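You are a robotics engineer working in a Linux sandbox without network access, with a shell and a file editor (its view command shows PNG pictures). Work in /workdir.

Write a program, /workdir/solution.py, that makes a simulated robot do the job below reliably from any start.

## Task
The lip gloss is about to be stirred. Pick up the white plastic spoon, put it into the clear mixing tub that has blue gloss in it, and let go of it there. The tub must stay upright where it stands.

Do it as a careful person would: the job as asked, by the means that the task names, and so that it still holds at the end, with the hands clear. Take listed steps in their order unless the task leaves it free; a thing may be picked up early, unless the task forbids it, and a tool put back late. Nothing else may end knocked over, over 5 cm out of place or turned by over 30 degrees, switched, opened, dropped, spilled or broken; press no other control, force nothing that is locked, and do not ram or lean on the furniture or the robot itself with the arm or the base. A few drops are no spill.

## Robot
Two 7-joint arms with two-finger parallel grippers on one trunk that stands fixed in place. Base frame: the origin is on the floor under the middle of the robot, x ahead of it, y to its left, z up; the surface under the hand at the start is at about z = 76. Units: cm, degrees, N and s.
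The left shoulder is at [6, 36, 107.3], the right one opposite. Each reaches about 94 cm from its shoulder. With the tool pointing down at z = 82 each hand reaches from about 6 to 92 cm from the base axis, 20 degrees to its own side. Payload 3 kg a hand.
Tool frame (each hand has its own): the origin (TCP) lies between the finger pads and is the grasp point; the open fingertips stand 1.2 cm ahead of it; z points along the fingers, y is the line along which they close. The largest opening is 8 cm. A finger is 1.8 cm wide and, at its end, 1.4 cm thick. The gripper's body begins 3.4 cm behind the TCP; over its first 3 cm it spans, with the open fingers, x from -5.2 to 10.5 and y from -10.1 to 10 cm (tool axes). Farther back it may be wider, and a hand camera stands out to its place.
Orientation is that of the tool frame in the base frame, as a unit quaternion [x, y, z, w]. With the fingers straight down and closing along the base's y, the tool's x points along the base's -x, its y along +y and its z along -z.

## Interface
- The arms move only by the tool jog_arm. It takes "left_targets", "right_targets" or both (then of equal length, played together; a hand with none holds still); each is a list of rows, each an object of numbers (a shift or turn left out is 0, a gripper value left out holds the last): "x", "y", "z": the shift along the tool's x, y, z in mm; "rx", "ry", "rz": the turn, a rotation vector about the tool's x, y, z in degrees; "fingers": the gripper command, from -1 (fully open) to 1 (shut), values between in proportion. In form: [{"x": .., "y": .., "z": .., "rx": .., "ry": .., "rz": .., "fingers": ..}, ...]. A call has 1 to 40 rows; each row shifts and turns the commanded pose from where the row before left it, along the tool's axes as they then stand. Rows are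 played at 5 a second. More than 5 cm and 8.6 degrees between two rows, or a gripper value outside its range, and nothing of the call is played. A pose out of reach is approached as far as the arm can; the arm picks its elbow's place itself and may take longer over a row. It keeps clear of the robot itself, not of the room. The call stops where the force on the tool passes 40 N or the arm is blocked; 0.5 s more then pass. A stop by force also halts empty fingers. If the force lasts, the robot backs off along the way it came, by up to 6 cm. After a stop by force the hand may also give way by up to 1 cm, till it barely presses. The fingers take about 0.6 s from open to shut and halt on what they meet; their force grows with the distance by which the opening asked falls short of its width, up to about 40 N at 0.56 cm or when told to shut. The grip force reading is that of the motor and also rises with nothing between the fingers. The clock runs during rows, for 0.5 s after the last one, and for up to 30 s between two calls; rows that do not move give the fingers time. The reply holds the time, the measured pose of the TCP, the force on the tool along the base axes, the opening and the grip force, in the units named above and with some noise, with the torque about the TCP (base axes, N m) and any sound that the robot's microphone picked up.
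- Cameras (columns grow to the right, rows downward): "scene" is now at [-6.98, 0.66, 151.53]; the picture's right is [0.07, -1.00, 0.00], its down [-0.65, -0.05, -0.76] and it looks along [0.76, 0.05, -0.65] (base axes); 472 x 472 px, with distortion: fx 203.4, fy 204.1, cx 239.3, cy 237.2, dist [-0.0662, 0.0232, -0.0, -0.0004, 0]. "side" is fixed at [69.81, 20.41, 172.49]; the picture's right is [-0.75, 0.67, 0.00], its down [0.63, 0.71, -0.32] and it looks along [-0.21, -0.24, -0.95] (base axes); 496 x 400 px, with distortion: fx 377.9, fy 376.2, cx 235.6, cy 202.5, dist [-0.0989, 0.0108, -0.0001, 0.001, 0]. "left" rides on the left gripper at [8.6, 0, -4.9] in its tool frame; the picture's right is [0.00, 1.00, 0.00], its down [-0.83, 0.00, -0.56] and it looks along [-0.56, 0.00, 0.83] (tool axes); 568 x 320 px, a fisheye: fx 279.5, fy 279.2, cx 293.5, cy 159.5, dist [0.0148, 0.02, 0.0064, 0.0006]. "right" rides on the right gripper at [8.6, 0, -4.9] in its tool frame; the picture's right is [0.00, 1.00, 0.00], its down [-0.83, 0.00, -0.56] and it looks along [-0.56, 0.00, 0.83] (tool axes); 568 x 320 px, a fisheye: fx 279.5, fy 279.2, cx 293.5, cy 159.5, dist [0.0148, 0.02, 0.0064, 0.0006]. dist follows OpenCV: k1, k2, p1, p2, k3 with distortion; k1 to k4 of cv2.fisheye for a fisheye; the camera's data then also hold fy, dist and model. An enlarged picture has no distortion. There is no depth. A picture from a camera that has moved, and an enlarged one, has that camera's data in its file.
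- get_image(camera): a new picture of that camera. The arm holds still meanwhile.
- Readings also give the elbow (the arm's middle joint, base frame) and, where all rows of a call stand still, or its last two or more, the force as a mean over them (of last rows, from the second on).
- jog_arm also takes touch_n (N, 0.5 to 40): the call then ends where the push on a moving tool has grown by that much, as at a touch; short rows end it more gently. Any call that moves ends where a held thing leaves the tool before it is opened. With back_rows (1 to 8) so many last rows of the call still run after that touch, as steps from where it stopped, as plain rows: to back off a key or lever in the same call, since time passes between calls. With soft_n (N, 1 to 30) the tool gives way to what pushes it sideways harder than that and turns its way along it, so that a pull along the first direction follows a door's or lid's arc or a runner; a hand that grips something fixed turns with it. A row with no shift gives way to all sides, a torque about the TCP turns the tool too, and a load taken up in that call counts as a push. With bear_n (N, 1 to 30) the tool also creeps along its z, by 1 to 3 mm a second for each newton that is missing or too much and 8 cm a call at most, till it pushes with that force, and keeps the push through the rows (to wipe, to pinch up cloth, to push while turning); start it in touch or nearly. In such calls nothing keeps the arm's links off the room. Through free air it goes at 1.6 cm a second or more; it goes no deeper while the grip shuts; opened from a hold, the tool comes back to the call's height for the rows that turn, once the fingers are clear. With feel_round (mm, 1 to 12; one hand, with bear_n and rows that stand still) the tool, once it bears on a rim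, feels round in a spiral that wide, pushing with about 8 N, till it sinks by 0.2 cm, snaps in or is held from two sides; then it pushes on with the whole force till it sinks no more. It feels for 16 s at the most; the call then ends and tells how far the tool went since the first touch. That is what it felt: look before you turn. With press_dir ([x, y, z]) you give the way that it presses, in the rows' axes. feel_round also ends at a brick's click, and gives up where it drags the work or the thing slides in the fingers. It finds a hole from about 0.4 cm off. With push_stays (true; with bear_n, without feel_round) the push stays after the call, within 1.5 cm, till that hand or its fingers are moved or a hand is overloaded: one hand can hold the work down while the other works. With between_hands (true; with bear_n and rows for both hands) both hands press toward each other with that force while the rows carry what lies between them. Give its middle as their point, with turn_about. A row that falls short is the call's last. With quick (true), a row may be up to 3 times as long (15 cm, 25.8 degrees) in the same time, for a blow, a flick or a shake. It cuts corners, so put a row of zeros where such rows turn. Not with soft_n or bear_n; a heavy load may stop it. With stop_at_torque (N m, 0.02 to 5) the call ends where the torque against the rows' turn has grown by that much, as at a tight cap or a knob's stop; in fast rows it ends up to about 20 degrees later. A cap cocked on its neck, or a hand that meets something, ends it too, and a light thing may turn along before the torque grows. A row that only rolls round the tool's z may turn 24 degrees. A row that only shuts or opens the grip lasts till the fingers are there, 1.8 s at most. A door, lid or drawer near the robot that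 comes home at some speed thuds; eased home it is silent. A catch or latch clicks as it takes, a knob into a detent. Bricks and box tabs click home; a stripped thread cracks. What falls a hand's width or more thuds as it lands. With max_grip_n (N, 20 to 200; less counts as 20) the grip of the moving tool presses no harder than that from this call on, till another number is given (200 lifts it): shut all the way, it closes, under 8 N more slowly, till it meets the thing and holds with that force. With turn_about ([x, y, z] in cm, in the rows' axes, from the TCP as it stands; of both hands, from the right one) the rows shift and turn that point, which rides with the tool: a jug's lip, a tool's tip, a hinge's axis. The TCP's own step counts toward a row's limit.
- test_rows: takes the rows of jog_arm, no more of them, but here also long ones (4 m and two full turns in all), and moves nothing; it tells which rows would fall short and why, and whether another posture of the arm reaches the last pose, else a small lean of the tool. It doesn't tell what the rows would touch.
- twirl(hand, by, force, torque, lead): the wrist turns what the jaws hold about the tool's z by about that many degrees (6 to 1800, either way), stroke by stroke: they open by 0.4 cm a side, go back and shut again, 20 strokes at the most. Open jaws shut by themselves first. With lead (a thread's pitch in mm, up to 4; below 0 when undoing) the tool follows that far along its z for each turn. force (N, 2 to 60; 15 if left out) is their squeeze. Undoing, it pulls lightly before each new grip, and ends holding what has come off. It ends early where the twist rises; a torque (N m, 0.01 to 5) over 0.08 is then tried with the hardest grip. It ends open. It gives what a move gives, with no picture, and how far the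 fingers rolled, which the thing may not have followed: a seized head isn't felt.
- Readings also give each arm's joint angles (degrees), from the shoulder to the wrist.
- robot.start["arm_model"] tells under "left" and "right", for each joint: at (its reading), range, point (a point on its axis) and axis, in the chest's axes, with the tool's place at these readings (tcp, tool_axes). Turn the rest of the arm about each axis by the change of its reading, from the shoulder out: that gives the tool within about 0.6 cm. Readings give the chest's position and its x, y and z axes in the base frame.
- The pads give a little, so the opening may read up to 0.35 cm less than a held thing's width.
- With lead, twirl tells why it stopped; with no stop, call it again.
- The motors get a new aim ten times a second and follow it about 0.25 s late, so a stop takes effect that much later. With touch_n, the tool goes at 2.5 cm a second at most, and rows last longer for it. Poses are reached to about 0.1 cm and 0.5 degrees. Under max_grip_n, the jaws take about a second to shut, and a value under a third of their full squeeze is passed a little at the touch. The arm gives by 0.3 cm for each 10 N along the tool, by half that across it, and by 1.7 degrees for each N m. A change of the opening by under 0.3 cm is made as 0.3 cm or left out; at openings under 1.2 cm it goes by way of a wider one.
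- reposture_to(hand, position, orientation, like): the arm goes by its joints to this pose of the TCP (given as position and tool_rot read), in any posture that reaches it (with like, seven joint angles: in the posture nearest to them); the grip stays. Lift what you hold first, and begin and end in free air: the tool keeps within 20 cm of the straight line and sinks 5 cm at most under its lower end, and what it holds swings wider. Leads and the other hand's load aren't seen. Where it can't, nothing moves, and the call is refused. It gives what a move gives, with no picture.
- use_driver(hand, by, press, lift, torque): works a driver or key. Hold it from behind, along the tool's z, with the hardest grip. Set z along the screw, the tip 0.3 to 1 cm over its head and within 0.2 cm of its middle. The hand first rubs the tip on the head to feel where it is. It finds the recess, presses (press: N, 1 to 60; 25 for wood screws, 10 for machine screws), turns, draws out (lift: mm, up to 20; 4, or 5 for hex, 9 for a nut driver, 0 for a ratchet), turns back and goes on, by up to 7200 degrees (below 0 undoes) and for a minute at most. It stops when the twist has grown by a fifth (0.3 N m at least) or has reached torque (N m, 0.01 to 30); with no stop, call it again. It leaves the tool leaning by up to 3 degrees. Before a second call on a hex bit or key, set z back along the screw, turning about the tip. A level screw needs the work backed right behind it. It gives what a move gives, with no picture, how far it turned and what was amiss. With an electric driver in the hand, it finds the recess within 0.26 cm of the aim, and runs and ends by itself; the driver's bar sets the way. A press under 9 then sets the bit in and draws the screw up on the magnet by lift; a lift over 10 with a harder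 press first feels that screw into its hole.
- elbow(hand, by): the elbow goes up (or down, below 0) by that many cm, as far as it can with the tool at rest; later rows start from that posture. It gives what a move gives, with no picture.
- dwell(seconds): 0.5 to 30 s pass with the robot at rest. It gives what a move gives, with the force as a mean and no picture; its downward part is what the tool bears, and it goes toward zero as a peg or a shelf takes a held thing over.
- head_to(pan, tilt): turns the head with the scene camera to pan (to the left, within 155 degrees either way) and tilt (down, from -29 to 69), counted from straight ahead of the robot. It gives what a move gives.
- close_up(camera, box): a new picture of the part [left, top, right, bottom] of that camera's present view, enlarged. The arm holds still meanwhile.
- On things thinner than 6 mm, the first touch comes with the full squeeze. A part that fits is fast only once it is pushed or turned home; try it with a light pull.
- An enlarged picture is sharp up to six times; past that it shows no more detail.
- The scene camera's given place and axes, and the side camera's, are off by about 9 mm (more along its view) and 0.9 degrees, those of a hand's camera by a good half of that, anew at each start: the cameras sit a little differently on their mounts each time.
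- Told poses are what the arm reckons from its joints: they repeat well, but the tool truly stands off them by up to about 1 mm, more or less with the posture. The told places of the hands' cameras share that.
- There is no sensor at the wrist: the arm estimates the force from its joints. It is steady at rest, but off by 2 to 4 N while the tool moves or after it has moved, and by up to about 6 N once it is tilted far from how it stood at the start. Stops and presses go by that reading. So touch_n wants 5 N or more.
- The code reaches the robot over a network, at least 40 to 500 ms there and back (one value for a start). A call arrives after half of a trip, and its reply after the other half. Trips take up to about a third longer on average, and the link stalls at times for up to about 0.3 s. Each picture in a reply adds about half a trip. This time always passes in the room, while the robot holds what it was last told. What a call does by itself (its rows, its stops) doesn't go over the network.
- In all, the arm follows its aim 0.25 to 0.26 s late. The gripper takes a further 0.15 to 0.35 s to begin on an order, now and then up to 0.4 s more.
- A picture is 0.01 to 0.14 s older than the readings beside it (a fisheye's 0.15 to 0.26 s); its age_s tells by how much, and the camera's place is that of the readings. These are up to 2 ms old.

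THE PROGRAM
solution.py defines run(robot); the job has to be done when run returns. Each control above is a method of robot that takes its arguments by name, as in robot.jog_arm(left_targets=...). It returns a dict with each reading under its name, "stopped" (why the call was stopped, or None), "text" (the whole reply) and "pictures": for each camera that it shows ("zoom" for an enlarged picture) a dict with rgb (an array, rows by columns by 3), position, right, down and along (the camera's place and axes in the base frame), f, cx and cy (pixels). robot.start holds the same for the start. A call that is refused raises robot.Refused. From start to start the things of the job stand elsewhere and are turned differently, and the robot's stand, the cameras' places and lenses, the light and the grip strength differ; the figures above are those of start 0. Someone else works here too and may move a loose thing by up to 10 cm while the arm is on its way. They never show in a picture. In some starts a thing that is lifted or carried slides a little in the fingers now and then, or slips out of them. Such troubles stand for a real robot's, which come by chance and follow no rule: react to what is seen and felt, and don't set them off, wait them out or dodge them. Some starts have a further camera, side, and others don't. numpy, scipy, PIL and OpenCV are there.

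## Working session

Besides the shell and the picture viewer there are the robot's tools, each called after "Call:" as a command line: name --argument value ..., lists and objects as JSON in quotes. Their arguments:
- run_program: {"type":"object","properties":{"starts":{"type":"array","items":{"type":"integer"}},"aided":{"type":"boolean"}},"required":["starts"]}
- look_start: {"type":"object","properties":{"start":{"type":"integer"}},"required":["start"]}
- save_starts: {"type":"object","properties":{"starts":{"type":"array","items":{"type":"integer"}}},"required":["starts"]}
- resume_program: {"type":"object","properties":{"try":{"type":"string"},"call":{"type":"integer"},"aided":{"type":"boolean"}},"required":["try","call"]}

Start 0 reads:
t: 0.0
left_position: [58.59, 28.98, 108.36]
left_tool_rot: [0.0, 1.0, 0.0, 0.0]
left_force: [0.0, 0.0, 0.0]
left_ft_torque: [0.0, 0.0, 0.0]
left_opening: 8.01
left_gripper_force: 0.1
left_joint angles: [4.7, -3.4, 2.8, 120.7, 0.2, 62.7, 7.4]
left_elbow: [12.3, 35.1, 139.31]
right_position: [57.85, -23.98, 112.82]
right_tool_rot: [0.001, 1.0, 0.0, 0.0]
right_force: [0.0, 0.0, 0.0]
right_ft_torque: [0.0, 0.0, 0.0]
right_opening: 8.01
right_gripper_force: 0.1
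right_joint angles: [8.0, -4.8, 4.9, 115.6, 0.4, 69.2, 12.8]
right_elbow: [11.4, -34.49, 139.5]
chest position: [0.01, 0.02, 107.3]
chest axes: [[1.0, -0.0002, 0.0], [0.0002, 1.0, 0.0], [0.0, 0.0, 1.0]]
head pan, tilt: [4.0, 40.5]
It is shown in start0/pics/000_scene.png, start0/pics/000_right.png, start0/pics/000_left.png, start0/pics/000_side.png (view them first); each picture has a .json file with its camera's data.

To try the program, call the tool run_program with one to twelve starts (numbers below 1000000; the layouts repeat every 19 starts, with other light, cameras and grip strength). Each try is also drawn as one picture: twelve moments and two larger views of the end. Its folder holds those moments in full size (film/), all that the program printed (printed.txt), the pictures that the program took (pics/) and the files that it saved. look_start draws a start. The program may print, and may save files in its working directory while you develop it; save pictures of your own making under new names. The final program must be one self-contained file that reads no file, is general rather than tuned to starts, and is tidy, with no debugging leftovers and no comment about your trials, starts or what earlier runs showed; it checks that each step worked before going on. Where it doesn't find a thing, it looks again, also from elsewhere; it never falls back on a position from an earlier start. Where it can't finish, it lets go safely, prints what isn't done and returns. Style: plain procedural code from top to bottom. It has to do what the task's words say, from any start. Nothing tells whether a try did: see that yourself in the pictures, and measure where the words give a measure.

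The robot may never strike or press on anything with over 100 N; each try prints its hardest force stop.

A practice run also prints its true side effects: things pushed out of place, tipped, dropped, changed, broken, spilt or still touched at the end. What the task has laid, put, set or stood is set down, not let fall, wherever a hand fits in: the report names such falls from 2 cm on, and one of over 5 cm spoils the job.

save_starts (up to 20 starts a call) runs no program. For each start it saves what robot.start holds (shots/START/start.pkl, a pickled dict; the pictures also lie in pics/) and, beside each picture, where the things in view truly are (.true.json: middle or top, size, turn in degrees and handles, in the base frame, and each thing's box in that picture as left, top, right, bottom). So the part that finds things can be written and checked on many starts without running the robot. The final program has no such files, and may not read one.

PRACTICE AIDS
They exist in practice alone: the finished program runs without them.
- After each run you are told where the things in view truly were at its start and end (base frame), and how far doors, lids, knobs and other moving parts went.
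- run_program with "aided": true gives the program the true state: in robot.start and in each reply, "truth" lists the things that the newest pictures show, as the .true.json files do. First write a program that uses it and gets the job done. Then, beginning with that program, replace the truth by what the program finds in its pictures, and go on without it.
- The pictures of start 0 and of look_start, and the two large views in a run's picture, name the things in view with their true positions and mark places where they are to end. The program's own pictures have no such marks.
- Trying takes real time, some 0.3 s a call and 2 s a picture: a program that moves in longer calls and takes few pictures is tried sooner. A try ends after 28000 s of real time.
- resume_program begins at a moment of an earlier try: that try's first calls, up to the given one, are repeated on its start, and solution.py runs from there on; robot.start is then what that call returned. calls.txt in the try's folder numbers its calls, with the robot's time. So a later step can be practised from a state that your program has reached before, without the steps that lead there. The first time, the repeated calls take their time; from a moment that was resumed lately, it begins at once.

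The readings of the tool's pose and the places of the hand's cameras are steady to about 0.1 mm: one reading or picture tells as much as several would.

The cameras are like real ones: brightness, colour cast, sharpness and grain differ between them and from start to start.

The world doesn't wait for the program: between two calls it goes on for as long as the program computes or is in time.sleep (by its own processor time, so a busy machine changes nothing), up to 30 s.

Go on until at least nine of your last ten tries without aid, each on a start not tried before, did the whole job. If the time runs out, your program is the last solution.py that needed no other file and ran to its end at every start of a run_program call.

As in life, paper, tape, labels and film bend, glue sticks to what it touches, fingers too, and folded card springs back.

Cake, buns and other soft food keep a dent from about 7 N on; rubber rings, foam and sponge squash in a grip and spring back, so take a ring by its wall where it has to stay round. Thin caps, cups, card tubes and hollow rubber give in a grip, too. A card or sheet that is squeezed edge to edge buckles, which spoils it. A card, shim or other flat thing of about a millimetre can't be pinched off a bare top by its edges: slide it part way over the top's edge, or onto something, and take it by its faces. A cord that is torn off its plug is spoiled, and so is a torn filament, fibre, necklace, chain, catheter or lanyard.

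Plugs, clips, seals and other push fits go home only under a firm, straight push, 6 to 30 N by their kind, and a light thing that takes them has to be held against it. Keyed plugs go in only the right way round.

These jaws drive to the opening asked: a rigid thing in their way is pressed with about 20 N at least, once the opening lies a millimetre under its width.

```bash
cd /workdir; ls -laR . | head -50; cat start0/pics/*.json; nproc; free -g; python3 -c "import cv2, scipy, numpy; print(cv2.__version__, scipy.__version__, numpy.__version__)"; pip list 2>/dev/null
```

```text
.:
total 16
drwxr-xr-x  4 agent agent 4096 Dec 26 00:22 .
drwxr-xr-x 22 root  root  4096 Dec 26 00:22 ..
drwxr-xr-x  2 agent agent 4096 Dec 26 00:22 pics
drwxr-xr-x  3 agent agent 4096 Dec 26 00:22 start0

./pics:
total 8
drwxr-xr-x 2 agent agent 4096 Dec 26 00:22 .
drwxr-xr-x 4 agent agent 4096 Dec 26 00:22 ..

./start0:
total 12
drwxr-xr-x 3 agent agent 4096 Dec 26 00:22 .
drwxr-xr-x 4 agent agent 4096 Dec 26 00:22 ..
drwxr-xr-x 2 agent agent 4096 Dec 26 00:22 pics

./start0/pics:
total 1148
drwxr-xr-x 2 agent agent   4096 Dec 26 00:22 .
drwxr-xr-x 3 agent agent   4096 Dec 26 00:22 ..
-rw-r--r-- 1 agent agent    267 Jan  1  1970 000_left.json
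-rw-r--r-- 1 agent agent 237958 Jan  1  1970 000_left.png
-rw-r--r-- 1 agent agent    267 Jan  1  1970 000_right.json
-rw-r--r-- 1 agent agent 281252 Jan  1  1970 000_right.png
-rw-r--r-- 1 agent agent    272 Jan  1  1970 000_scene.json
-rw-r--r-- 1 agent agent 315338 Jan  1  1970 000_scene.png
-rw-r--r-- 1 agent agent    273 Jan  1  1970 000_side.json
-rw-r--r-- 1 agent agent 309491 Jan  1  1970 000_side.png
{"position": [50.0, 29.04, 113.19], "right": [0.0007, 1.0, -0.0004], "down": [0.8264, -0.0004, 0.5631], "along": [0.5631, -0.0007, -0.8264], "f": 279.5, "cx": 293.5, "cy": 159.5, "fy": 279.2, "dist": [0.0148, 0.02, 0.0064, 0.0006], "model": "fisheye", "age_s": 0.209}{"position": [49.3, -23.9, 117.71], "right": [0.0011, 1.0, -0.0011], "down": [0.8261, -0.0003, 0.5636], "along": [0.5636, -0.0015, -0.8261], "f": 279.5, "cx": 293.5, "cy": 159.5, "fy": 279.2, "dist": [0.0148, 0.02, 0.0064, 0.0006], "model": "fisheye", "age_s": 0.236}{"position": [-6.98, 0.66, 151.53], "right": [0.0702, -0.9975, 0.0], "down": [-0.6474, -0.0456, -0.7607], "along": [0.7589, 0.0534, -0.6491], "f": 203.4, "cx": 239.3, "cy": 237.2, "fy": 204.1, "dist": [-0.0662, 0.0232, -0.0, -0.0004, 0], "model": "radial", "age_s": 0.026}{"position": [69.81, 20.41, 172.49], "right": [-0.7453, 0.6667, 0.0], "down": [0.6326, 0.7071, -0.316], "along": [-0.2107, -0.2355, -0.9487], "f": 377.9, "cx": 235.6, "cy": 202.5, "fy": 376.2, "dist": [-0.0989, 0.0108, -0.0001, 0.001, 0], "model": "radial", "age_s": 0.042}2
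               total        used        free      shared  buff/cache   available
Mem:               3           0           3           0           0           3
Swap:              0           0           0
4.12.0 1.16.1 2.3.5
```

View /workdir/start0/pics/000_scene.png

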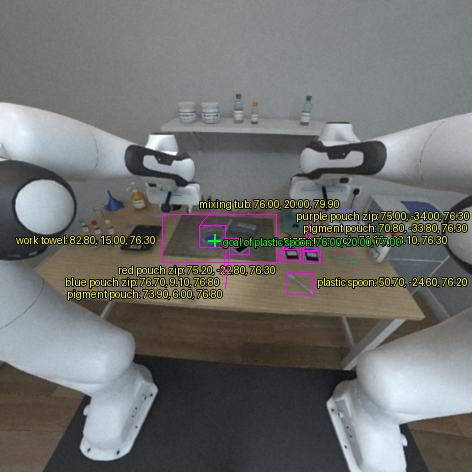

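View /workdir/start0/pics/000_right.png

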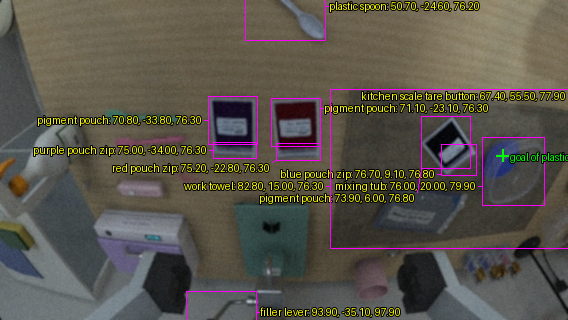

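View /workdir/start0/pics/000_left.png

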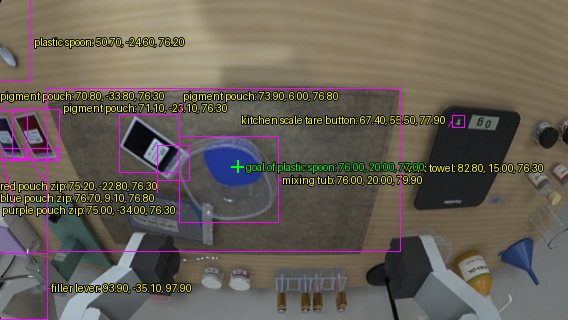

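View /workdir/start0/pics/000_side.png

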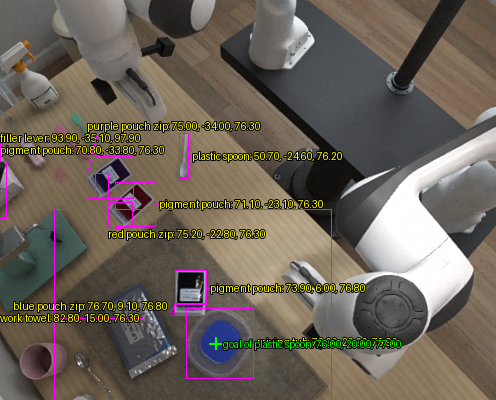

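Call:
save_starts --starts '[0,1,2,3,4,5,6,7,8,9,10,11,12,13,14,15,16,17,18]'

```text
shots/0: start.pkl, pics/000_scene.true.json, pics/000_right.true.json, pics/000_left.true.json, pics/000_side.true.json
shots/1: start.pkl, pics/000_scene.true.json, pics/000_right.true.json, pics/000_left.true.json, pics/000_side.true.json
shots/2: start.pkl, pics/000_scene.true.json, pics/000_right.true.json, pics/000_left.true.json, pics/000_side.true.json
shots/3: start.pkl, pics/000_scene.true.json, pics/000_right.true.json, pics/000_left.true.json, pics/000_side.true.json
shots/4: start.pkl, pics/000_scene.true.json, pics/000_right.true.json, pics/000_left.true.json, pics/000_side.true.json
shots/5: start.pkl, pics/000_scene.true.json, pics/000_right.true.json, pics/000_left.true.json, pics/000_side.true.json
shots/6: start.pkl, pics/000_scene.true.json, pics/000_right.true.json, pics/000_left.true.json, pics/000_side.true.json
shots/7: start.pkl, pics/000_scene.true.json, pics/000_right.true.json, pics/000_left.true.json, pics/000_side.true.json
shots/8: start.pkl, pics/000_scene.true.json, pics/000_right.true.json, pics/000_left.true.json, pics/000_side.true.json
shots/9: start.pkl, pics/000_scene.true.json, pics/000_right.true.json, pics/000_left.true.json, pics/000_side.true.json
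shots/10: start.pkl, pics/000_scene.true.json, pics/000_right.true.json, pics/000_left.true.json, pics/000_side.true.json
shots/11: start.pkl, pics/000_scene.true.json, pics/000_right.true.json, pics/000_left.true.json, pics/000_side.true.json
shots/12: start.pkl, pics/000_scene.true.json, pics/000_right.true.json, pics/000_left.true.json, pics/000_side.true.json
shots/13: start.pkl, pics/000_scene.true.json, pics/000_right.true.json, pics/000_left.true.json, pics/000_side.true.json
shots/14: start.pkl, pics/000_scene.true.json, pics/000_right.true.json, pics/000_left.true.json, pics/000_side.true.json
shots/15: start.pkl, pics/000_scene.true.json, pics/000_right.true.json, pics/000_left.true.json, pics/000_side.true.json
shots/16: start.pkl, pics/000_scene.true.json, pics/000_right.true.json, pics/000_left.true.json, pics/000_side.true.json
shots/17: start.pkl, pics/000_scene.true.json, pics/000_right.true.json, pics/000_left.true.json, pics/000_side.true.json
shots/18: start.pkl, pics/000_scene.true.json, pics/000_right.true.json, pics/000_left.true.json, pics/000_side.true.json
```

```bash
cd /workdir; ls shots/0 shots/0/pics; cat shots/0/pics/000_scene.true.json; echo; python3 -c "
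import pickle
s=pickle.load(open('shots/0/start.pkl','rb'))
for k,v in s.items():
    if k=='pictures':
        for c,p in v.items(): print(c,{a:(b if a!='rgb' else b.shape) for a,b in p.items()})
    else: print(k,repr(v))
"
```

```text
shots/0:
pics
start.pkl

shots/0/pics:
000_left.json
000_left.png
000_left.true.json
000_right.json
000_right.png
000_right.true.json
000_scene.json
000_scene.png
000_scene.true.json
000_side.json
000_side.png
000_side.true.json
{"time_s": 0.0, "things": [{"name": "plastic spoon", "centre": [50.7, -24.6, 76.2], "size": [14.2, 2.4, 1.2], "yaw": 46.0, "tilt": 4, "foot_top_z": [75.1, 77.3], "box": [287, 273, 313, 294]}, {"name": "mixing tub", "centre": [76.0, 20.0, 79.9], "size": [14.0, 15.1, 6.8], "yaw": -76.0, "tilt": 0, "foot_top_z": [76.5, 83.4], "box": [199, 225, 225, 247]}, {"name": "pigment pouch", "centre": [71.1, -23.1, 76.3], "size": [7.5, 0.6, 11.2], "yaw": -86.0, "tilt": 90, "foot_top_z": [76.0, 76.6], "box": [283, 249, 300, 260]}, {"name": "pigment pouch", "centre": [70.8, -33.8, 76.3], "size": [7.5, 0.6, 11.2], "yaw": -93.0, "tilt": 90, "foot_top_z": [76.0, 76.6], "box": [303, 250, 320, 263]}, {"name": "red pouch zip", "centre": [75.2, -22.8, 76.3], "handles": [[76.4, -22.8, 76.3]], "moves": "turns", "axis": [0.07, -1.0, 0.0], "pivot": [73.7, -22.9, 76.2], "now": -0.0, "shut_open": [0.0, 70.0], "box": [282, 246, 297, 249]}, {"name": "filler lever", "centre": [93.9, -35.1, 97.9], "handles": [[88.5, -36.2, 102.8]], "moves": "turns", "axis": [0.0, -1.0, 0.0], "pivot": [102.0, -32.2, 90.5], "now": -0.0, "shut_open": [0.0, 50.0]}, {"name": "kitchen scale tare button", "centre": [67.4, 55.5, 77.9], "handles": [[67.4, 55.5, 78.1]], "moves": "slides", "axis": [0.0, 0.0, -1.0], "now": -0.0, "shut_open": [0.0, 0.2]}, {"name": "blue pouch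 zip", "centre": [76.7, 9.1, 76.8], "handles": [[77.5, 10.0, 76.8]], "moves": "turns", "axis": [0.74, -0.67, 0.0], "pivot": [75.7, 8.0, 76.8], "now": -0.0, "shut_open": [0.0, 70.0], "box": [226, 238, 238, 247]}, {"name": "purple pouch zip", "centre": [75.0, -34.0, 76.3], "handles": [[76.1, -34.1, 76.3]], "moves": "turns", "axis": [-0.05, -1.0, 0.0], "pivot": [73.4, -33.9, 76.2], "now": -0.0, "shut_open": [0.0, 70.0], "box": [303, 246, 317, 251]}, {"name": "pigment pouch", "centre": [73.9, 6.0, 76.8], "size": [7.5, 0.6, 11.2], "yaw": -42.0, "tilt": 90, "foot_top_z": [76.5, 77.1], "box": [229, 240, 249, 254]}, {"name": "work towel", "centre": [82.8, 15.0, 76.3], "corners": [[101.9, -15.0, 76.3], [101.8, 45.0, 76.3], [63.8, 45.1, 76.3], [63.8, -14.9, 76.3]], "top_z": 76.3, "own_corners": [[63.8, 45.1, 76.3], [63.8, -14.9, 76.3], [101.9, -15.0, 76.3], [101.8, 45.0, 76.3]], "lies_open": 1.0, "box": [162, 214, 276, 262]}]}
stopped None
text 't: 0.0\nleft_position: [58.59, 28.98, 108.36]\nleft_tool_rot: [0.0, 1.0, 0.0, 0.0]\nleft_force: [0.0, 0.0, 0.0]\nleft_ft_torque: [0.0, 0.0, 0.0]\nleft_opening: 8.01\nleft_gripper_force: 0.1\nleft_joint angles: [4.7, -3.4, 2.8, 120.7, 0.2, 62.7, 7.4]\nleft_elbow: [12.3, 35.1, 139.31]\nright_position: [57.85, -23.98, 112.82]\nright_tool_rot: [0.001, 1.0, 0.0, 0.0]\nright_force: [0.0, 0.0, 0.0]\nright_ft_torque: [0.0, 0.0, 0.0]\nright_opening: 8.01\nright_gripper_force: 0.1\nright_joint angles: [8.0, -4.8, 4.9, 115.6, 0.4, 69.2, 12.8]\nright_elbow: [11.4, -34.49, 139.5]\nchest position: [0.01, 0.02, 107.3]\nchest axes: [[1.0, -0.0002, 0.0], [0.0002, 1.0, 0.0], [0.0, 0.0, 1.0]]\nhead pan, tilt: [4.0, 40.5]'
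t 0.0
left_position [58.59, 28.98, 108.36]
left_tool_rot [0.0, 1.0, 0.0, 0.0]
left_force [0.0, 0.0, 0.0]
left_ft_torque [0.0, 0.0, 0.0]
left_opening 8.01
left_gripper_force 0.1
left_joint angles [4.7, -3.4, 2.8, 120.7, 0.2, 62.7, 7.4]
left_elbow [12.3, 35.1, 139.31]
right_position [57.85, -23.98, 112.82]
right_tool_rot [0.001, 1.0, 0.0, 0.0]
right_force [0.0, 0.0, 0.0]
right_ft_torque [0.0, 0.0, 0.0]
right_opening 8.01
right_gripper_force 0.1
right_joint angles [8.0, -4.8, 4.9, 115.6, 0.4, 69.2, 12.8]
right_elbow [11.4, -34.49, 139.5]
chest position [0.01, 0.02, 107.3]
chest axes [[1.0, -0.0002, 0.0], [0.0002, 1.0, 0.0], [0.0, 0.0, 1.0]]
head pan, tilt [4.0, 40.5]
scene {'position': array([ -6.98,   0.66, 151.53]), 'right': array([ 0.0702, -0.9975,  0.    ]), 'down': array([-0.6474, -0.0456, -0.7607]), 'along': array([ 0.7589,  0.0534, -0.6491]), 'f': 203.4, 'cx': 239.3, 'cy': 237.2, 'fy': 204.1, 'dist': array([-0.0662,  0.0232, -0.    , -0.0004,  0.    ]), 'model': 'radial', 'age_s': 0.026, 'rgb': (472, 472, 3)}
right {'position': array([ 49.3 , -23.9 , 117.71]), 'right': array([ 0.0011,  1.    , -0.0011]), 'down': array([ 8.261e-01, -3.000e-04,  5.636e-01]), 'along': array([ 0.5636, -0.0015, -0.8261]), 'f': 279.5, 'cx': 293.5, 'cy': 159.5, 'fy': 279.2, 'dist': array([0.0148, 0.02  , 0.0064, 0.0006]), 'model': 'fisheye', 'age_s': 0.236, 'rgb': (320, 568, 3)}
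left {'position': array([ 50.  ,  29.04, 113.19]), 'right': array([ 7.e-04,  1.e+00, -4.e-04]), 'down': array([ 8.264e-01, -4.000e-04,  5.631e-01]), 'along': array([ 5.631e-01, -7.000e-04, -8.264e-01]), 'f': 279.5, 'cx': 293.5, 'cy': 159.5, 'fy': 279.2, 'dist': array([0.0148, 0.02  , 0.0064, 0.0006]), 'model': 'fisheye', 'age_s': 0.209, 'rgb': (320, 568, 3)}
side {'position': array([ 69.81,  20.41, 172.49]), 'right': array([-0.7453,  0.6667,  0.    ]), 'down': array([ 0.6326,  0.7071, -0.316 ]), 'along': array([-0.2107, -0.2355, -0.9487]), 'f': 377.9, 'cx': 235.6, 'cy': 202.5, 'fy': 376.2, 'dist': array([-0.0989,  0.0108, -0.0001,  0.001 ,  0.    ]), 'model': 'radial', 'age_s': 0.042, 'rgb': (400, 496, 3)}
arm_model {'left': {'at': [4.69, -3.44, 2.84, 120.73, 0.19, 62.71, 7.41], 'range': [[-164.0, 164.0], [-99.0, 99.0], [-164.0, 164.0], [6.0, 174.0], [-164.0, 164.0], [-33.0, 179.0], [-209.0, 119.0]], 'point': [[6.0, 36.0, 0.0], [6.0, 36.0, 0.0], [4.11, 36.16, 31.54], [12.27, 35.07, 32.04], [49.86, 30.14, 21.76], [49.86, 30.14, 21.76], [58.58, 29.0, 11.06]], 'axis': [[0.0, 0.0, -1.0], [0.0818, 0.9966, 0.0], [0.0598, -0.0049, -0.9982], [0.131, 0.9914, 0.003], [-0.8812, 0.1151, 0.4586], [0.1295, 0.9916, 0.0], [0.0, 0.0, 1.0]], 'slides': [False, False, False, False, False, False, False], 'tcp': [58.58, 29.0, 1.06], 'tool_axes': [[-1.0, 0.0005, 0.0], [0.0005, 1.0, 0.0], [0.0, 0.0, -1.0]]}, 'right': {'at': [8.02, -4.77, 4.89, 115.59, 0.39, 69.15, 12.8], 'range': [[-164.0, 164.0], [-99.0, 99.0], [-164.0, 164.0], [6.0, 174.0], [-164.0, 164.0], [-33.0, 179.0], [-209.0, 119.0]], 'point': [[6.0, -36.0, 0.0], [6.0, -36.0, 0.0], [3.4, -36.37, 31.49], [11.41, -34.53, 32.17], [49.26, -25.9, 26.23], [49.26, -25.9, 26.23], [57.85, -23.97, 15.53]], 'axis': [[0.0, 0.0, 1.0], [-0.1395, 0.9902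, 0.0], [-0.0824, -0.0116, 0.9965], [-0.2232, 0.9748, -0.0071], [0.9116, 0.2061, -0.3556], [-0.2208, 0.9753, -0.0008], [0.0005, -0.0007, -1.0]], 'slides': [False, False, False, False, False, False, False], 'tcp': [57.86, -23.97, 5.53], 'tool_axes': [[-1.0, 0.0008, -0.0005], [0.0008, 1.0, -0.0007], [0.0005, -0.0007, -1.0]]}}
```

```bash
cd /workdir; cat > summ.py <<'E'
import pickle,json,glob,sys
for i in map(int,sys.argv[1:]):
    s=pickle.load(open(f'shots/{i}/start.pkl','rb'))
    T={}
    for f in glob.glob(f'shots/{i}/pics/*.true.json'):
        d=json.load(open(f))
        L=d if isinstance(d,list) else d.get('things',d)
        for t in L: T[t['name']]=t
    print(i,list(s['pictures']),s['left_position'],s['right_position'],s['pictures']['scene']['position'])
    for n,t in T.items():
        if 'spoon' in n or 'tub' in n or 'towel' in n: print('    ',{k:v for k,v in t.items() if k!='box'})
E
python3 summ.py $(seq 0 18)
```

```text
0 ['scene', 'right', 'left', 'side'] [58.59, 28.98, 108.36] [57.85, -23.98, 112.82] [ -6.98   0.66 151.53]
     {'name': 'plastic spoon', 'centre': [50.7, -24.6, 76.2], 'size': [14.2, 2.4, 1.2], 'yaw': 46.0, 'tilt': 4, 'foot_top_z': [75.1, 77.3]}
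     {'name': 'mixing tub', 'centre': [76.0, 20.0, 79.9], 'size': [14.0, 15.1, 6.8], 'yaw': -76.0, 'tilt': 0, 'foot_top_z': [76.5, 83.4]}
     {'name': 'work towel', 'centre': [82.8, 15.0, 76.3], 'corners': [[101.9, -15.0, 76.3], [101.8, 45.0, 76.3], [63.8, 45.1, 76.3], [63.8, -14.9, 76.3]], 'top_z': 76.3, 'own_corners': [[63.8, 45.1, 76.3], [63.8, -14.9, 76.3], [101.9, -15.0, 76.3], [101.8, 45.0, 76.3]], 'lies_open': 1.0}
1 ['scene', 'right', 'left', 'side'] [56.81, 26.53, 113.8] [49.2, -24.89, 114.48] [-7.1800e+00 -5.0000e-02  1.5112e+02]
     {'name': 'plastic spoon', 'centre': [50.1, -20.1, 76.2], 'size': [14.2, 2.4, 1.2], 'yaw': -41.0, 'tilt': 4, 'foot_top_z': [75.1, 77.3]}
     {'name': 'mixing tub', 'centre': [71.0, 25.0, 79.9], 'size': [14.0, 15.1, 6.8], 'yaw': -76.0, 'tilt': 0, 'foot_top_z': [76.5, 83.4]}
     {'name': 'work towel', 'centre': [77.8, 20.0, 76.3], 'corners': [[96.9, -10.0, 76.3], [96.8, 50.0, 76.3], [58.8, 50.1, 76.3], [58.8, -9.9, 76.3]], 'top_z': 76.3, 'own_corners': [[58.8, 50.1, 76.3], [58.8, -9.9, 76.3], [96.9, -10.0, 76.3], [96.8, 50.0, 76.3]], 'lies_open': 1.0}
2 ['scene', 'right', 'left', 'side'] [57.39, 21.71, 108.38] [55.8, -25.27, 111.47] [ -7.74   0.84 150.3 ]
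     {'name': 'plastic spoon', 'centre': [50.5, -18.9, 76.2], 'size': [14.2, 2.4, 1.2], 'yaw': -41.0, 'tilt': 4, 'foot_top_z': [75.1, 77.3]}
     {'name': 'mixing tub', 'centre': [81.0, 20.0, 79.9], 'size': [14.0, 15.1, 6.8], 'yaw': -76.0, 'tilt': 0, 'foot_top_z': [76.5, 83.4]}
     {'name': 'work towel', 'centre': [87.8, 15.0, 76.3], 'corners': [[106.9, -15.0, 76.3], [106.8, 45.0, 76.3], [68.8, 45.1, 76.3], [68.8, -14.9, 76.3]], 'top_z': 76.3, 'own_corners': [[68.8, 45.1, 76.3], [68.8, -14.9, 76.3], [106.9, -15.0, 76.3], [106.8, 45.0, 76.3]], 'lies_open': 1.0}
3 ['scene', 'right', 'left', 'side'] [47.8, 28.42, 113.48] [58.57, -18.32, 110.23] [ -7.03   2.37 152.  ]
     {'name': 'plastic spoon', 'centre': [51.2, 4.1, 76.2], 'size': [14.2, 2.4, 1.2], 'yaw': -71.0, 'tilt': 4, 'foot_top_z': [75.1, 77.3]}
     {'name': 'mixing tub', 'centre': [81.0, 15.0, 79.9], 'size': [14.0, 15.1, 6.8], 'yaw': -76.0, 'tilt': 0, 'foot_top_z': [76.5, 83.4]}
4 ['scene', 'right', 'left', 'side'] [56.69, 35.83, 113.13] [60.67, -11.48, 105.21] [ -7.7    0.31 150.29]
     {'name': 'plastic spoon', 'centre': [36.1, 6.0, 76.2], 'size': [14.2, 2.4, 1.2], 'yaw': -126.0, 'tilt': 4, 'foot_top_z': [75.1, 77.3]}
     {'name': 'mixing tub', 'centre': [71.0, 20.0, 79.9], 'size': [14.0, 15.1, 6.8], 'yaw': -76.0, 'tilt': 0, 'foot_top_z': [76.5, 83.4]}
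     {'name': 'work towel', 'centre': [77.8, 15.0, 76.3], 'corners': [[96.9, -15.0, 76.3], [96.8, 45.0, 76.3], [58.8, 45.1, 76.3], [58.8, -14.9, 76.3]], 'top_z': 76.3, 'own_corners': [[58.8, 45.1, 76.3], [58.8, -14.9, 76.3], [96.9, -15.0, 76.3], [96.8, 45.0, 76.3]], 'lies_open': 1.0}
     {'name': 'tube filler', 'centre': [95.0, -28.0, 89.8], 'size': [15.0, 26.0, 27.5], 'yaw': -90.0, 'tilt': 0, 'foot_top_z': [76.0, 103.5]}
5 ['scene', 'right', 'left', 'side'] [52.76, 13.06, 111.59] [49.36, -27.57, 109.99] [ -7.52  -1.87 150.86]
     {'name': 'plastic spoon', 'centre': [58.5, -32.3, 76.2], 'size': [14.2, 2.4, 1.2], 'yaw': -76.0, 'tilt': 4, 'foot_top_z': [75.1, 77.3]}
     {'name': 'mixing tub', 'centre': [86.0, 10.0, 79.9], 'size': [14.0, 15.1, 6.8], 'yaw': -76.0, 'tilt': 0, 'foot_top_z': [76.5, 83.4]}
6 ['scene', 'right', 'left', 'side'] [42.38, 38.97, 114.84] [40.67, -5.67, 110.61] [ -6.86   0.81 151.8 ]
     {'name': 'plastic spoon', 'centre': [57.9, 21.6, 76.2], 'size': [14.2, 2.4, 1.2], 'yaw': 98.0, 'tilt': 4, 'foot_top_z': [75.1, 77.3]}
     {'name': 'mixing tub', 'centre': [81.0, 25.0, 79.9], 'size': [14.0, 15.1, 6.8], 'yaw': -76.0, 'tilt': 0, 'foot_top_z': [76.5, 83.4]}
7 ['scene', 'right', 'left', 'side'] [62.97, 30.04, 114.6] [46.36, -24.14, 110.61] [ -7.77  -1.69 150.41]
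     {'name': 'plastic spoon', 'centre': [42.3, -20.2, 76.2], 'size': [14.2, 2.4, 1.2], 'yaw': 113.0, 'tilt': 4, 'foot_top_z': [75.1, 77.3]}
     {'name': 'mixing tub', 'centre': [76.0, 15.0, 79.9], 'size': [14.0, 15.1, 6.8], 'yaw': -76.0, 'tilt': 0, 'foot_top_z': [76.5, 83.4]}
8 ['scene', 'right', 'left', 'side'] [50.76, 42.87, 107.02] [61.54, -15.85, 105.4] [ -9.22   3.09 149.18]
     {'name': 'plastic spoon', 'centre': [37.3, 12.2, 76.2], 'size': [14.2, 2.4, 1.2], 'yaw': -85.0, 'tilt': 4, 'foot_top_z': [75.1, 77.3]}
     {'name': 'mixing tub', 'centre': [71.0, 15.0, 79.9], 'size': [14.0, 15.1, 6.8], 'yaw': -76.0, 'tilt': 0, 'foot_top_z': [76.5, 83.4]}
     {'name': 'work towel', 'centre': [77.8, 10.0, 76.3], 'corners': [[96.9, -20.0, 76.3], [96.8, 40.0, 76.3], [58.8, 40.1, 76.3], [58.8, -19.9, 76.3]], 'top_z': 76.3, 'own_corners': [[58.8, 40.1, 76.3], [58.8, -19.9, 76.3], [96.9, -20.0, 76.3], [96.8, 40.0, 76.3]], 'lies_open': 1.0}
     {'name': 'tube filler', 'centre': [95.0, -33.0, 89.8], 'size': [15.0, 26.0, 27.5], 'yaw': -90.0, 'tilt': 0, 'foot_top_z': [76.0, 103.5]}
9 ['scene', 'right', 'left', 'side'] [64.77, 22.61, 109.85] [54.06, -27.23, 108.48] [ -6.45   0.47 152.73]
     {'name': 'plastic spoon', 'centre': [55.8, -7.9, 76.2], 'size': [14.2, 2.4, 1.2], 'yaw': -82.0, 'tilt': 4, 'foot_top_z': [75.1, 77.3]}
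     {'name': 'mixing tub', 'centre': [76.0, 10.0, 79.9], 'size': [14.0, 15.1, 6.8], 'yaw': -76.0, 'tilt': 0, 'foot_top_z': [76.5, 83.4]}
     {'name': 'work towel', 'centre': [82.8, 5.0, 76.3], 'corners': [[101.9, -25.0, 76.3], [101.8, 35.0, 76.3], [63.8, 35.1, 76.3], [63.8, -24.9, 76.3]], 'top_z': 76.3, 'own_corners': [[63.8, 35.1, 76.3], [63.8, -24.9, 76.3], [101.9, -25.0, 76.3], [101.8, 35.0, 76.3]], 'lies_open': 1.0}
10 ['scene', 'right', 'left', 'side'] [52.38, 21.96, 108.33] [49.17, -22.96, 114.56] [ -6.63  -0.84 152.33]
     {'name': 'plastic spoon', 'centre': [63.6, -9.1, 76.2], 'size': [14.2, 2.4, 1.2], 'yaw': -118.0, 'tilt': 4, 'foot_top_z': [75.1, 77.3]}
     {'name': 'mixing tub', 'centre': [81.0, 10.0, 79.9], 'size': [14.0, 15.1, 6.8], 'yaw': -76.0, 'tilt': 0, 'foot_top_z': [76.5, 83.4]}
11 ['scene', 'right', 'left', 'side'] [50.02, 22.37, 112.27] [55.49, -20.98, 108.02] [ -7.47   0.85 150.68]
     {'name': 'plastic spoon', 'centre': [38.4, -5.9, 76.2], 'size': [14.2, 2.4, 1.2], 'yaw': -74.0, 'tilt': 4, 'foot_top_z': [75.1, 77.3]}
     {'name': 'mixing tub', 'centre': [71.0, 10.0, 79.9], 'size': [14.0, 15.1, 6.8], 'yaw': -76.0, 'tilt': 0, 'foot_top_z': [76.5, 83.4]}
12 ['scene', 'right', 'left', 'side'] [56.93, 25.7, 105.4] [56.97, -17.72, 113.53] [ -7.96   1.76 150.17]
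     {'name': 'plastic spoon', 'centre': [52.2, -6.6, 76.2], 'size': [14.2, 2.4, 1.2], 'yaw': 11.0, 'tilt': 4, 'foot_top_z': [75.1, 77.3]}
     {'name': 'mixing tub', 'centre': [81.0, 15.0, 79.9], 'size': [14.0, 15.1, 6.8], 'yaw': -76.0, 'tilt': 0, 'foot_top_z': [76.5, 83.4]}
13 ['scene', 'right', 'left', 'side'] [53.14, 22.42, 105.02] [53.77, -20.37, 109.32] [ -8.3   -1.06 149.58]
     {'name': 'plastic spoon', 'centre': [39.7, -11.8, 76.2], 'size': [14.2, 2.4, 1.2], 'yaw': 121.0, 'tilt': 4, 'foot_top_z': [75.1, 77.3]}
     {'name': 'mixing tub', 'centre': [71.0, 10.0, 79.9], 'size': [14.0, 15.1, 6.8], 'yaw': -76.0, 'tilt': 0, 'foot_top_z': [76.5, 83.4]}
     {'name': 'work towel', 'centre': [77.8, 5.0, 76.3], 'corners': [[96.9, -25.0, 76.3], [96.8, 35.0, 76.3], [58.8, 35.1, 76.3], [58.8, -24.9, 76.3]], 'top_z': 76.3, 'own_corners': [[58.8, 35.1, 76.3], [58.8, -24.9, 76.3], [96.9, -25.0, 76.3], [96.8, 35.0, 76.3]], 'lies_open': 1.0}
14 ['scene', 'right', 'left', 'side'] [60.25, 18.11, 105.49] [45.14, -25.57, 110.5] [ -6.24  -0.4  153.38]
     {'name': 'plastic spoon', 'centre': [63.3, -35.6, 76.2], 'size': [14.2, 2.4, 1.2], 'yaw': 82.0, 'tilt': 4, 'foot_top_z': [75.1, 77.3]}
     {'name': 'mixing tub', 'centre': [86.0, 10.0, 79.9], 'size': [14.0, 15.1, 6.8], 'yaw': -76.0, 'tilt': 0, 'foot_top_z': [76.5, 83.4]}
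15 ['scene', 'right', 'left', 'side'] [49.82, 13.63, 111.41] [43.79, -26.88, 113.59] [-7.1700e+00  6.0000e-02  1.5114e+02]
     {'name': 'plastic spoon', 'centre': [65.1, -28.7, 76.2], 'size': [14.2, 2.4, 1.2], 'yaw': -90.0, 'tilt': 4, 'foot_top_z': [75.1, 77.3]}
     {'name': 'mixing tub', 'centre': [81.0, 10.0, 79.9], 'size': [14.0, 15.1, 6.8], 'yaw': -76.0, 'tilt': 0, 'foot_top_z': [76.5, 83.4]}
16 ['scene', 'right', 'left', 'side'] [63.52, 20.11, 105.05] [58.38, -25.36, 112.36] [ -7.07   1.4  151.52]
     {'name': 'plastic spoon', 'centre': [53.6, -15.8, 76.2], 'size': [14.2, 2.4, 1.2], 'yaw': 120.0, 'tilt': 4, 'foot_top_z': [75.1, 77.3]}
     {'name': 'mixing tub', 'centre': [76.0, 10.0, 79.9], 'size': [14.0, 15.1, 6.8], 'yaw': -76.0, 'tilt': 0, 'foot_top_z': [76.5, 83.4]}
     {'name': 'work towel', 'centre': [82.8, 5.0, 76.3], 'corners': [[101.9, -25.0, 76.3], [101.8, 35.0, 76.3], [63.8, 35.1, 76.3], [63.8, -24.9, 76.3]], 'top_z': 76.3, 'own_corners': [[63.8, 35.1, 76.3], [63.8, -24.9, 76.3], [101.9, -25.0, 76.3], [101.8, 35.0, 76.3]], 'lies_open': 1.0}
17 ['scene', 'right', 'left', 'side'] [46.02, 29.07, 106.77] [60.86, -11.44, 109.0] [ -6.74   1.67 152.32]
     {'name': 'plastic spoon', 'centre': [53.6, 7.6, 76.2], 'size': [14.2, 2.4, 1.2], 'yaw': -95.0, 'tilt': 4, 'foot_top_z': [75.1, 77.3]}
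     {'name': 'mixing tub', 'centre': [76.0, 25.0, 79.9], 'size': [14.0, 15.1, 6.8], 'yaw': -76.0, 'tilt': 0, 'foot_top_z': [76.5, 83.4]}
18 ['scene', 'right', 'left', 'side'] [65.66, 2.53, 105.36] [52.32, -41.5, 110.22] [ -6.88  -1.96 152.12]
     {'name': 'plastic spoon', 'centre': [51.5, -39.6, 76.2], 'size': [14.2, 2.4, 1.2], 'yaw': -154.0, 'tilt': 4, 'foot_top_z': [75.1, 77.3]}
     {'name': 'mixing tub', 'centre': [81.0, 5.0, 79.9], 'size': [14.0, 15.1, 6.8], 'yaw': -76.0, 'tilt': 0, 'foot_top_z': [76.5, 83.4]}
     {'name': 'work towel', 'centre': [87.8, 0.0, 76.3], 'corners': [[106.9, -30.0, 76.3], [106.8, 30.0, 76.3], [68.8, 30.1, 76.3], [68.8, -29.9, 76.3]], 'top_z': 76.3, 'own_corners': [[68.8, 30.1, 76.3], [68.8, -29.9, 76.3], [106.9, -30.0, 76.3], [106.8, 30.0, 76.3]], 'lies_open': 1.0}
```

```bash
cd /workdir; mkdir -p v; cat > mont.py <<'E'
import pickle,sys,numpy as np,cv2
cam=sys.argv[1]; ids=list(map(int,sys.argv[3:]))
ims=[]
for i in ids:
    s=pickle.load(open(f'shots/{i}/start.pkl','rb'))
    if cam not in s['pictures']: continue
    im=s['pictures'][cam]['rgb'][...,::-1].copy()
    if cam=='scene': im=cv2.resize(im[170:370,90:400],None,fx=1.6,fy=1.6,interpolation=cv2.INTER_CUBIC)
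    cv2.putText(im,str(i),(5,20),0,0.7,(0,255,255),2)
    ims.append(im)
h=max(a.shape[0] for a in ims);w=max(a.shape[1] for a in ims)
n=3
M=np.zeros((h*((len(ims)+n-1)//n),w*n,3),np.uint8)
for k,a in enumerate(ims): M[k//n*h:k//n*h+a.shape[0],k%n*w:k%n*w+a.shape[1]]=a
cv2.imwrite(sys.argv[2],M)
E
python3 mont.py scene v/a.png 0 1 2 3 4 5 6 7 8 9 10 11; python3 mont.py side v/b.png 0 1 2 3 4 5 6 7 8;  python3 mont.py left v/c.png 0 1 2 3 4 5 6 7 8 9 10 11
```

```text
(no output)
```

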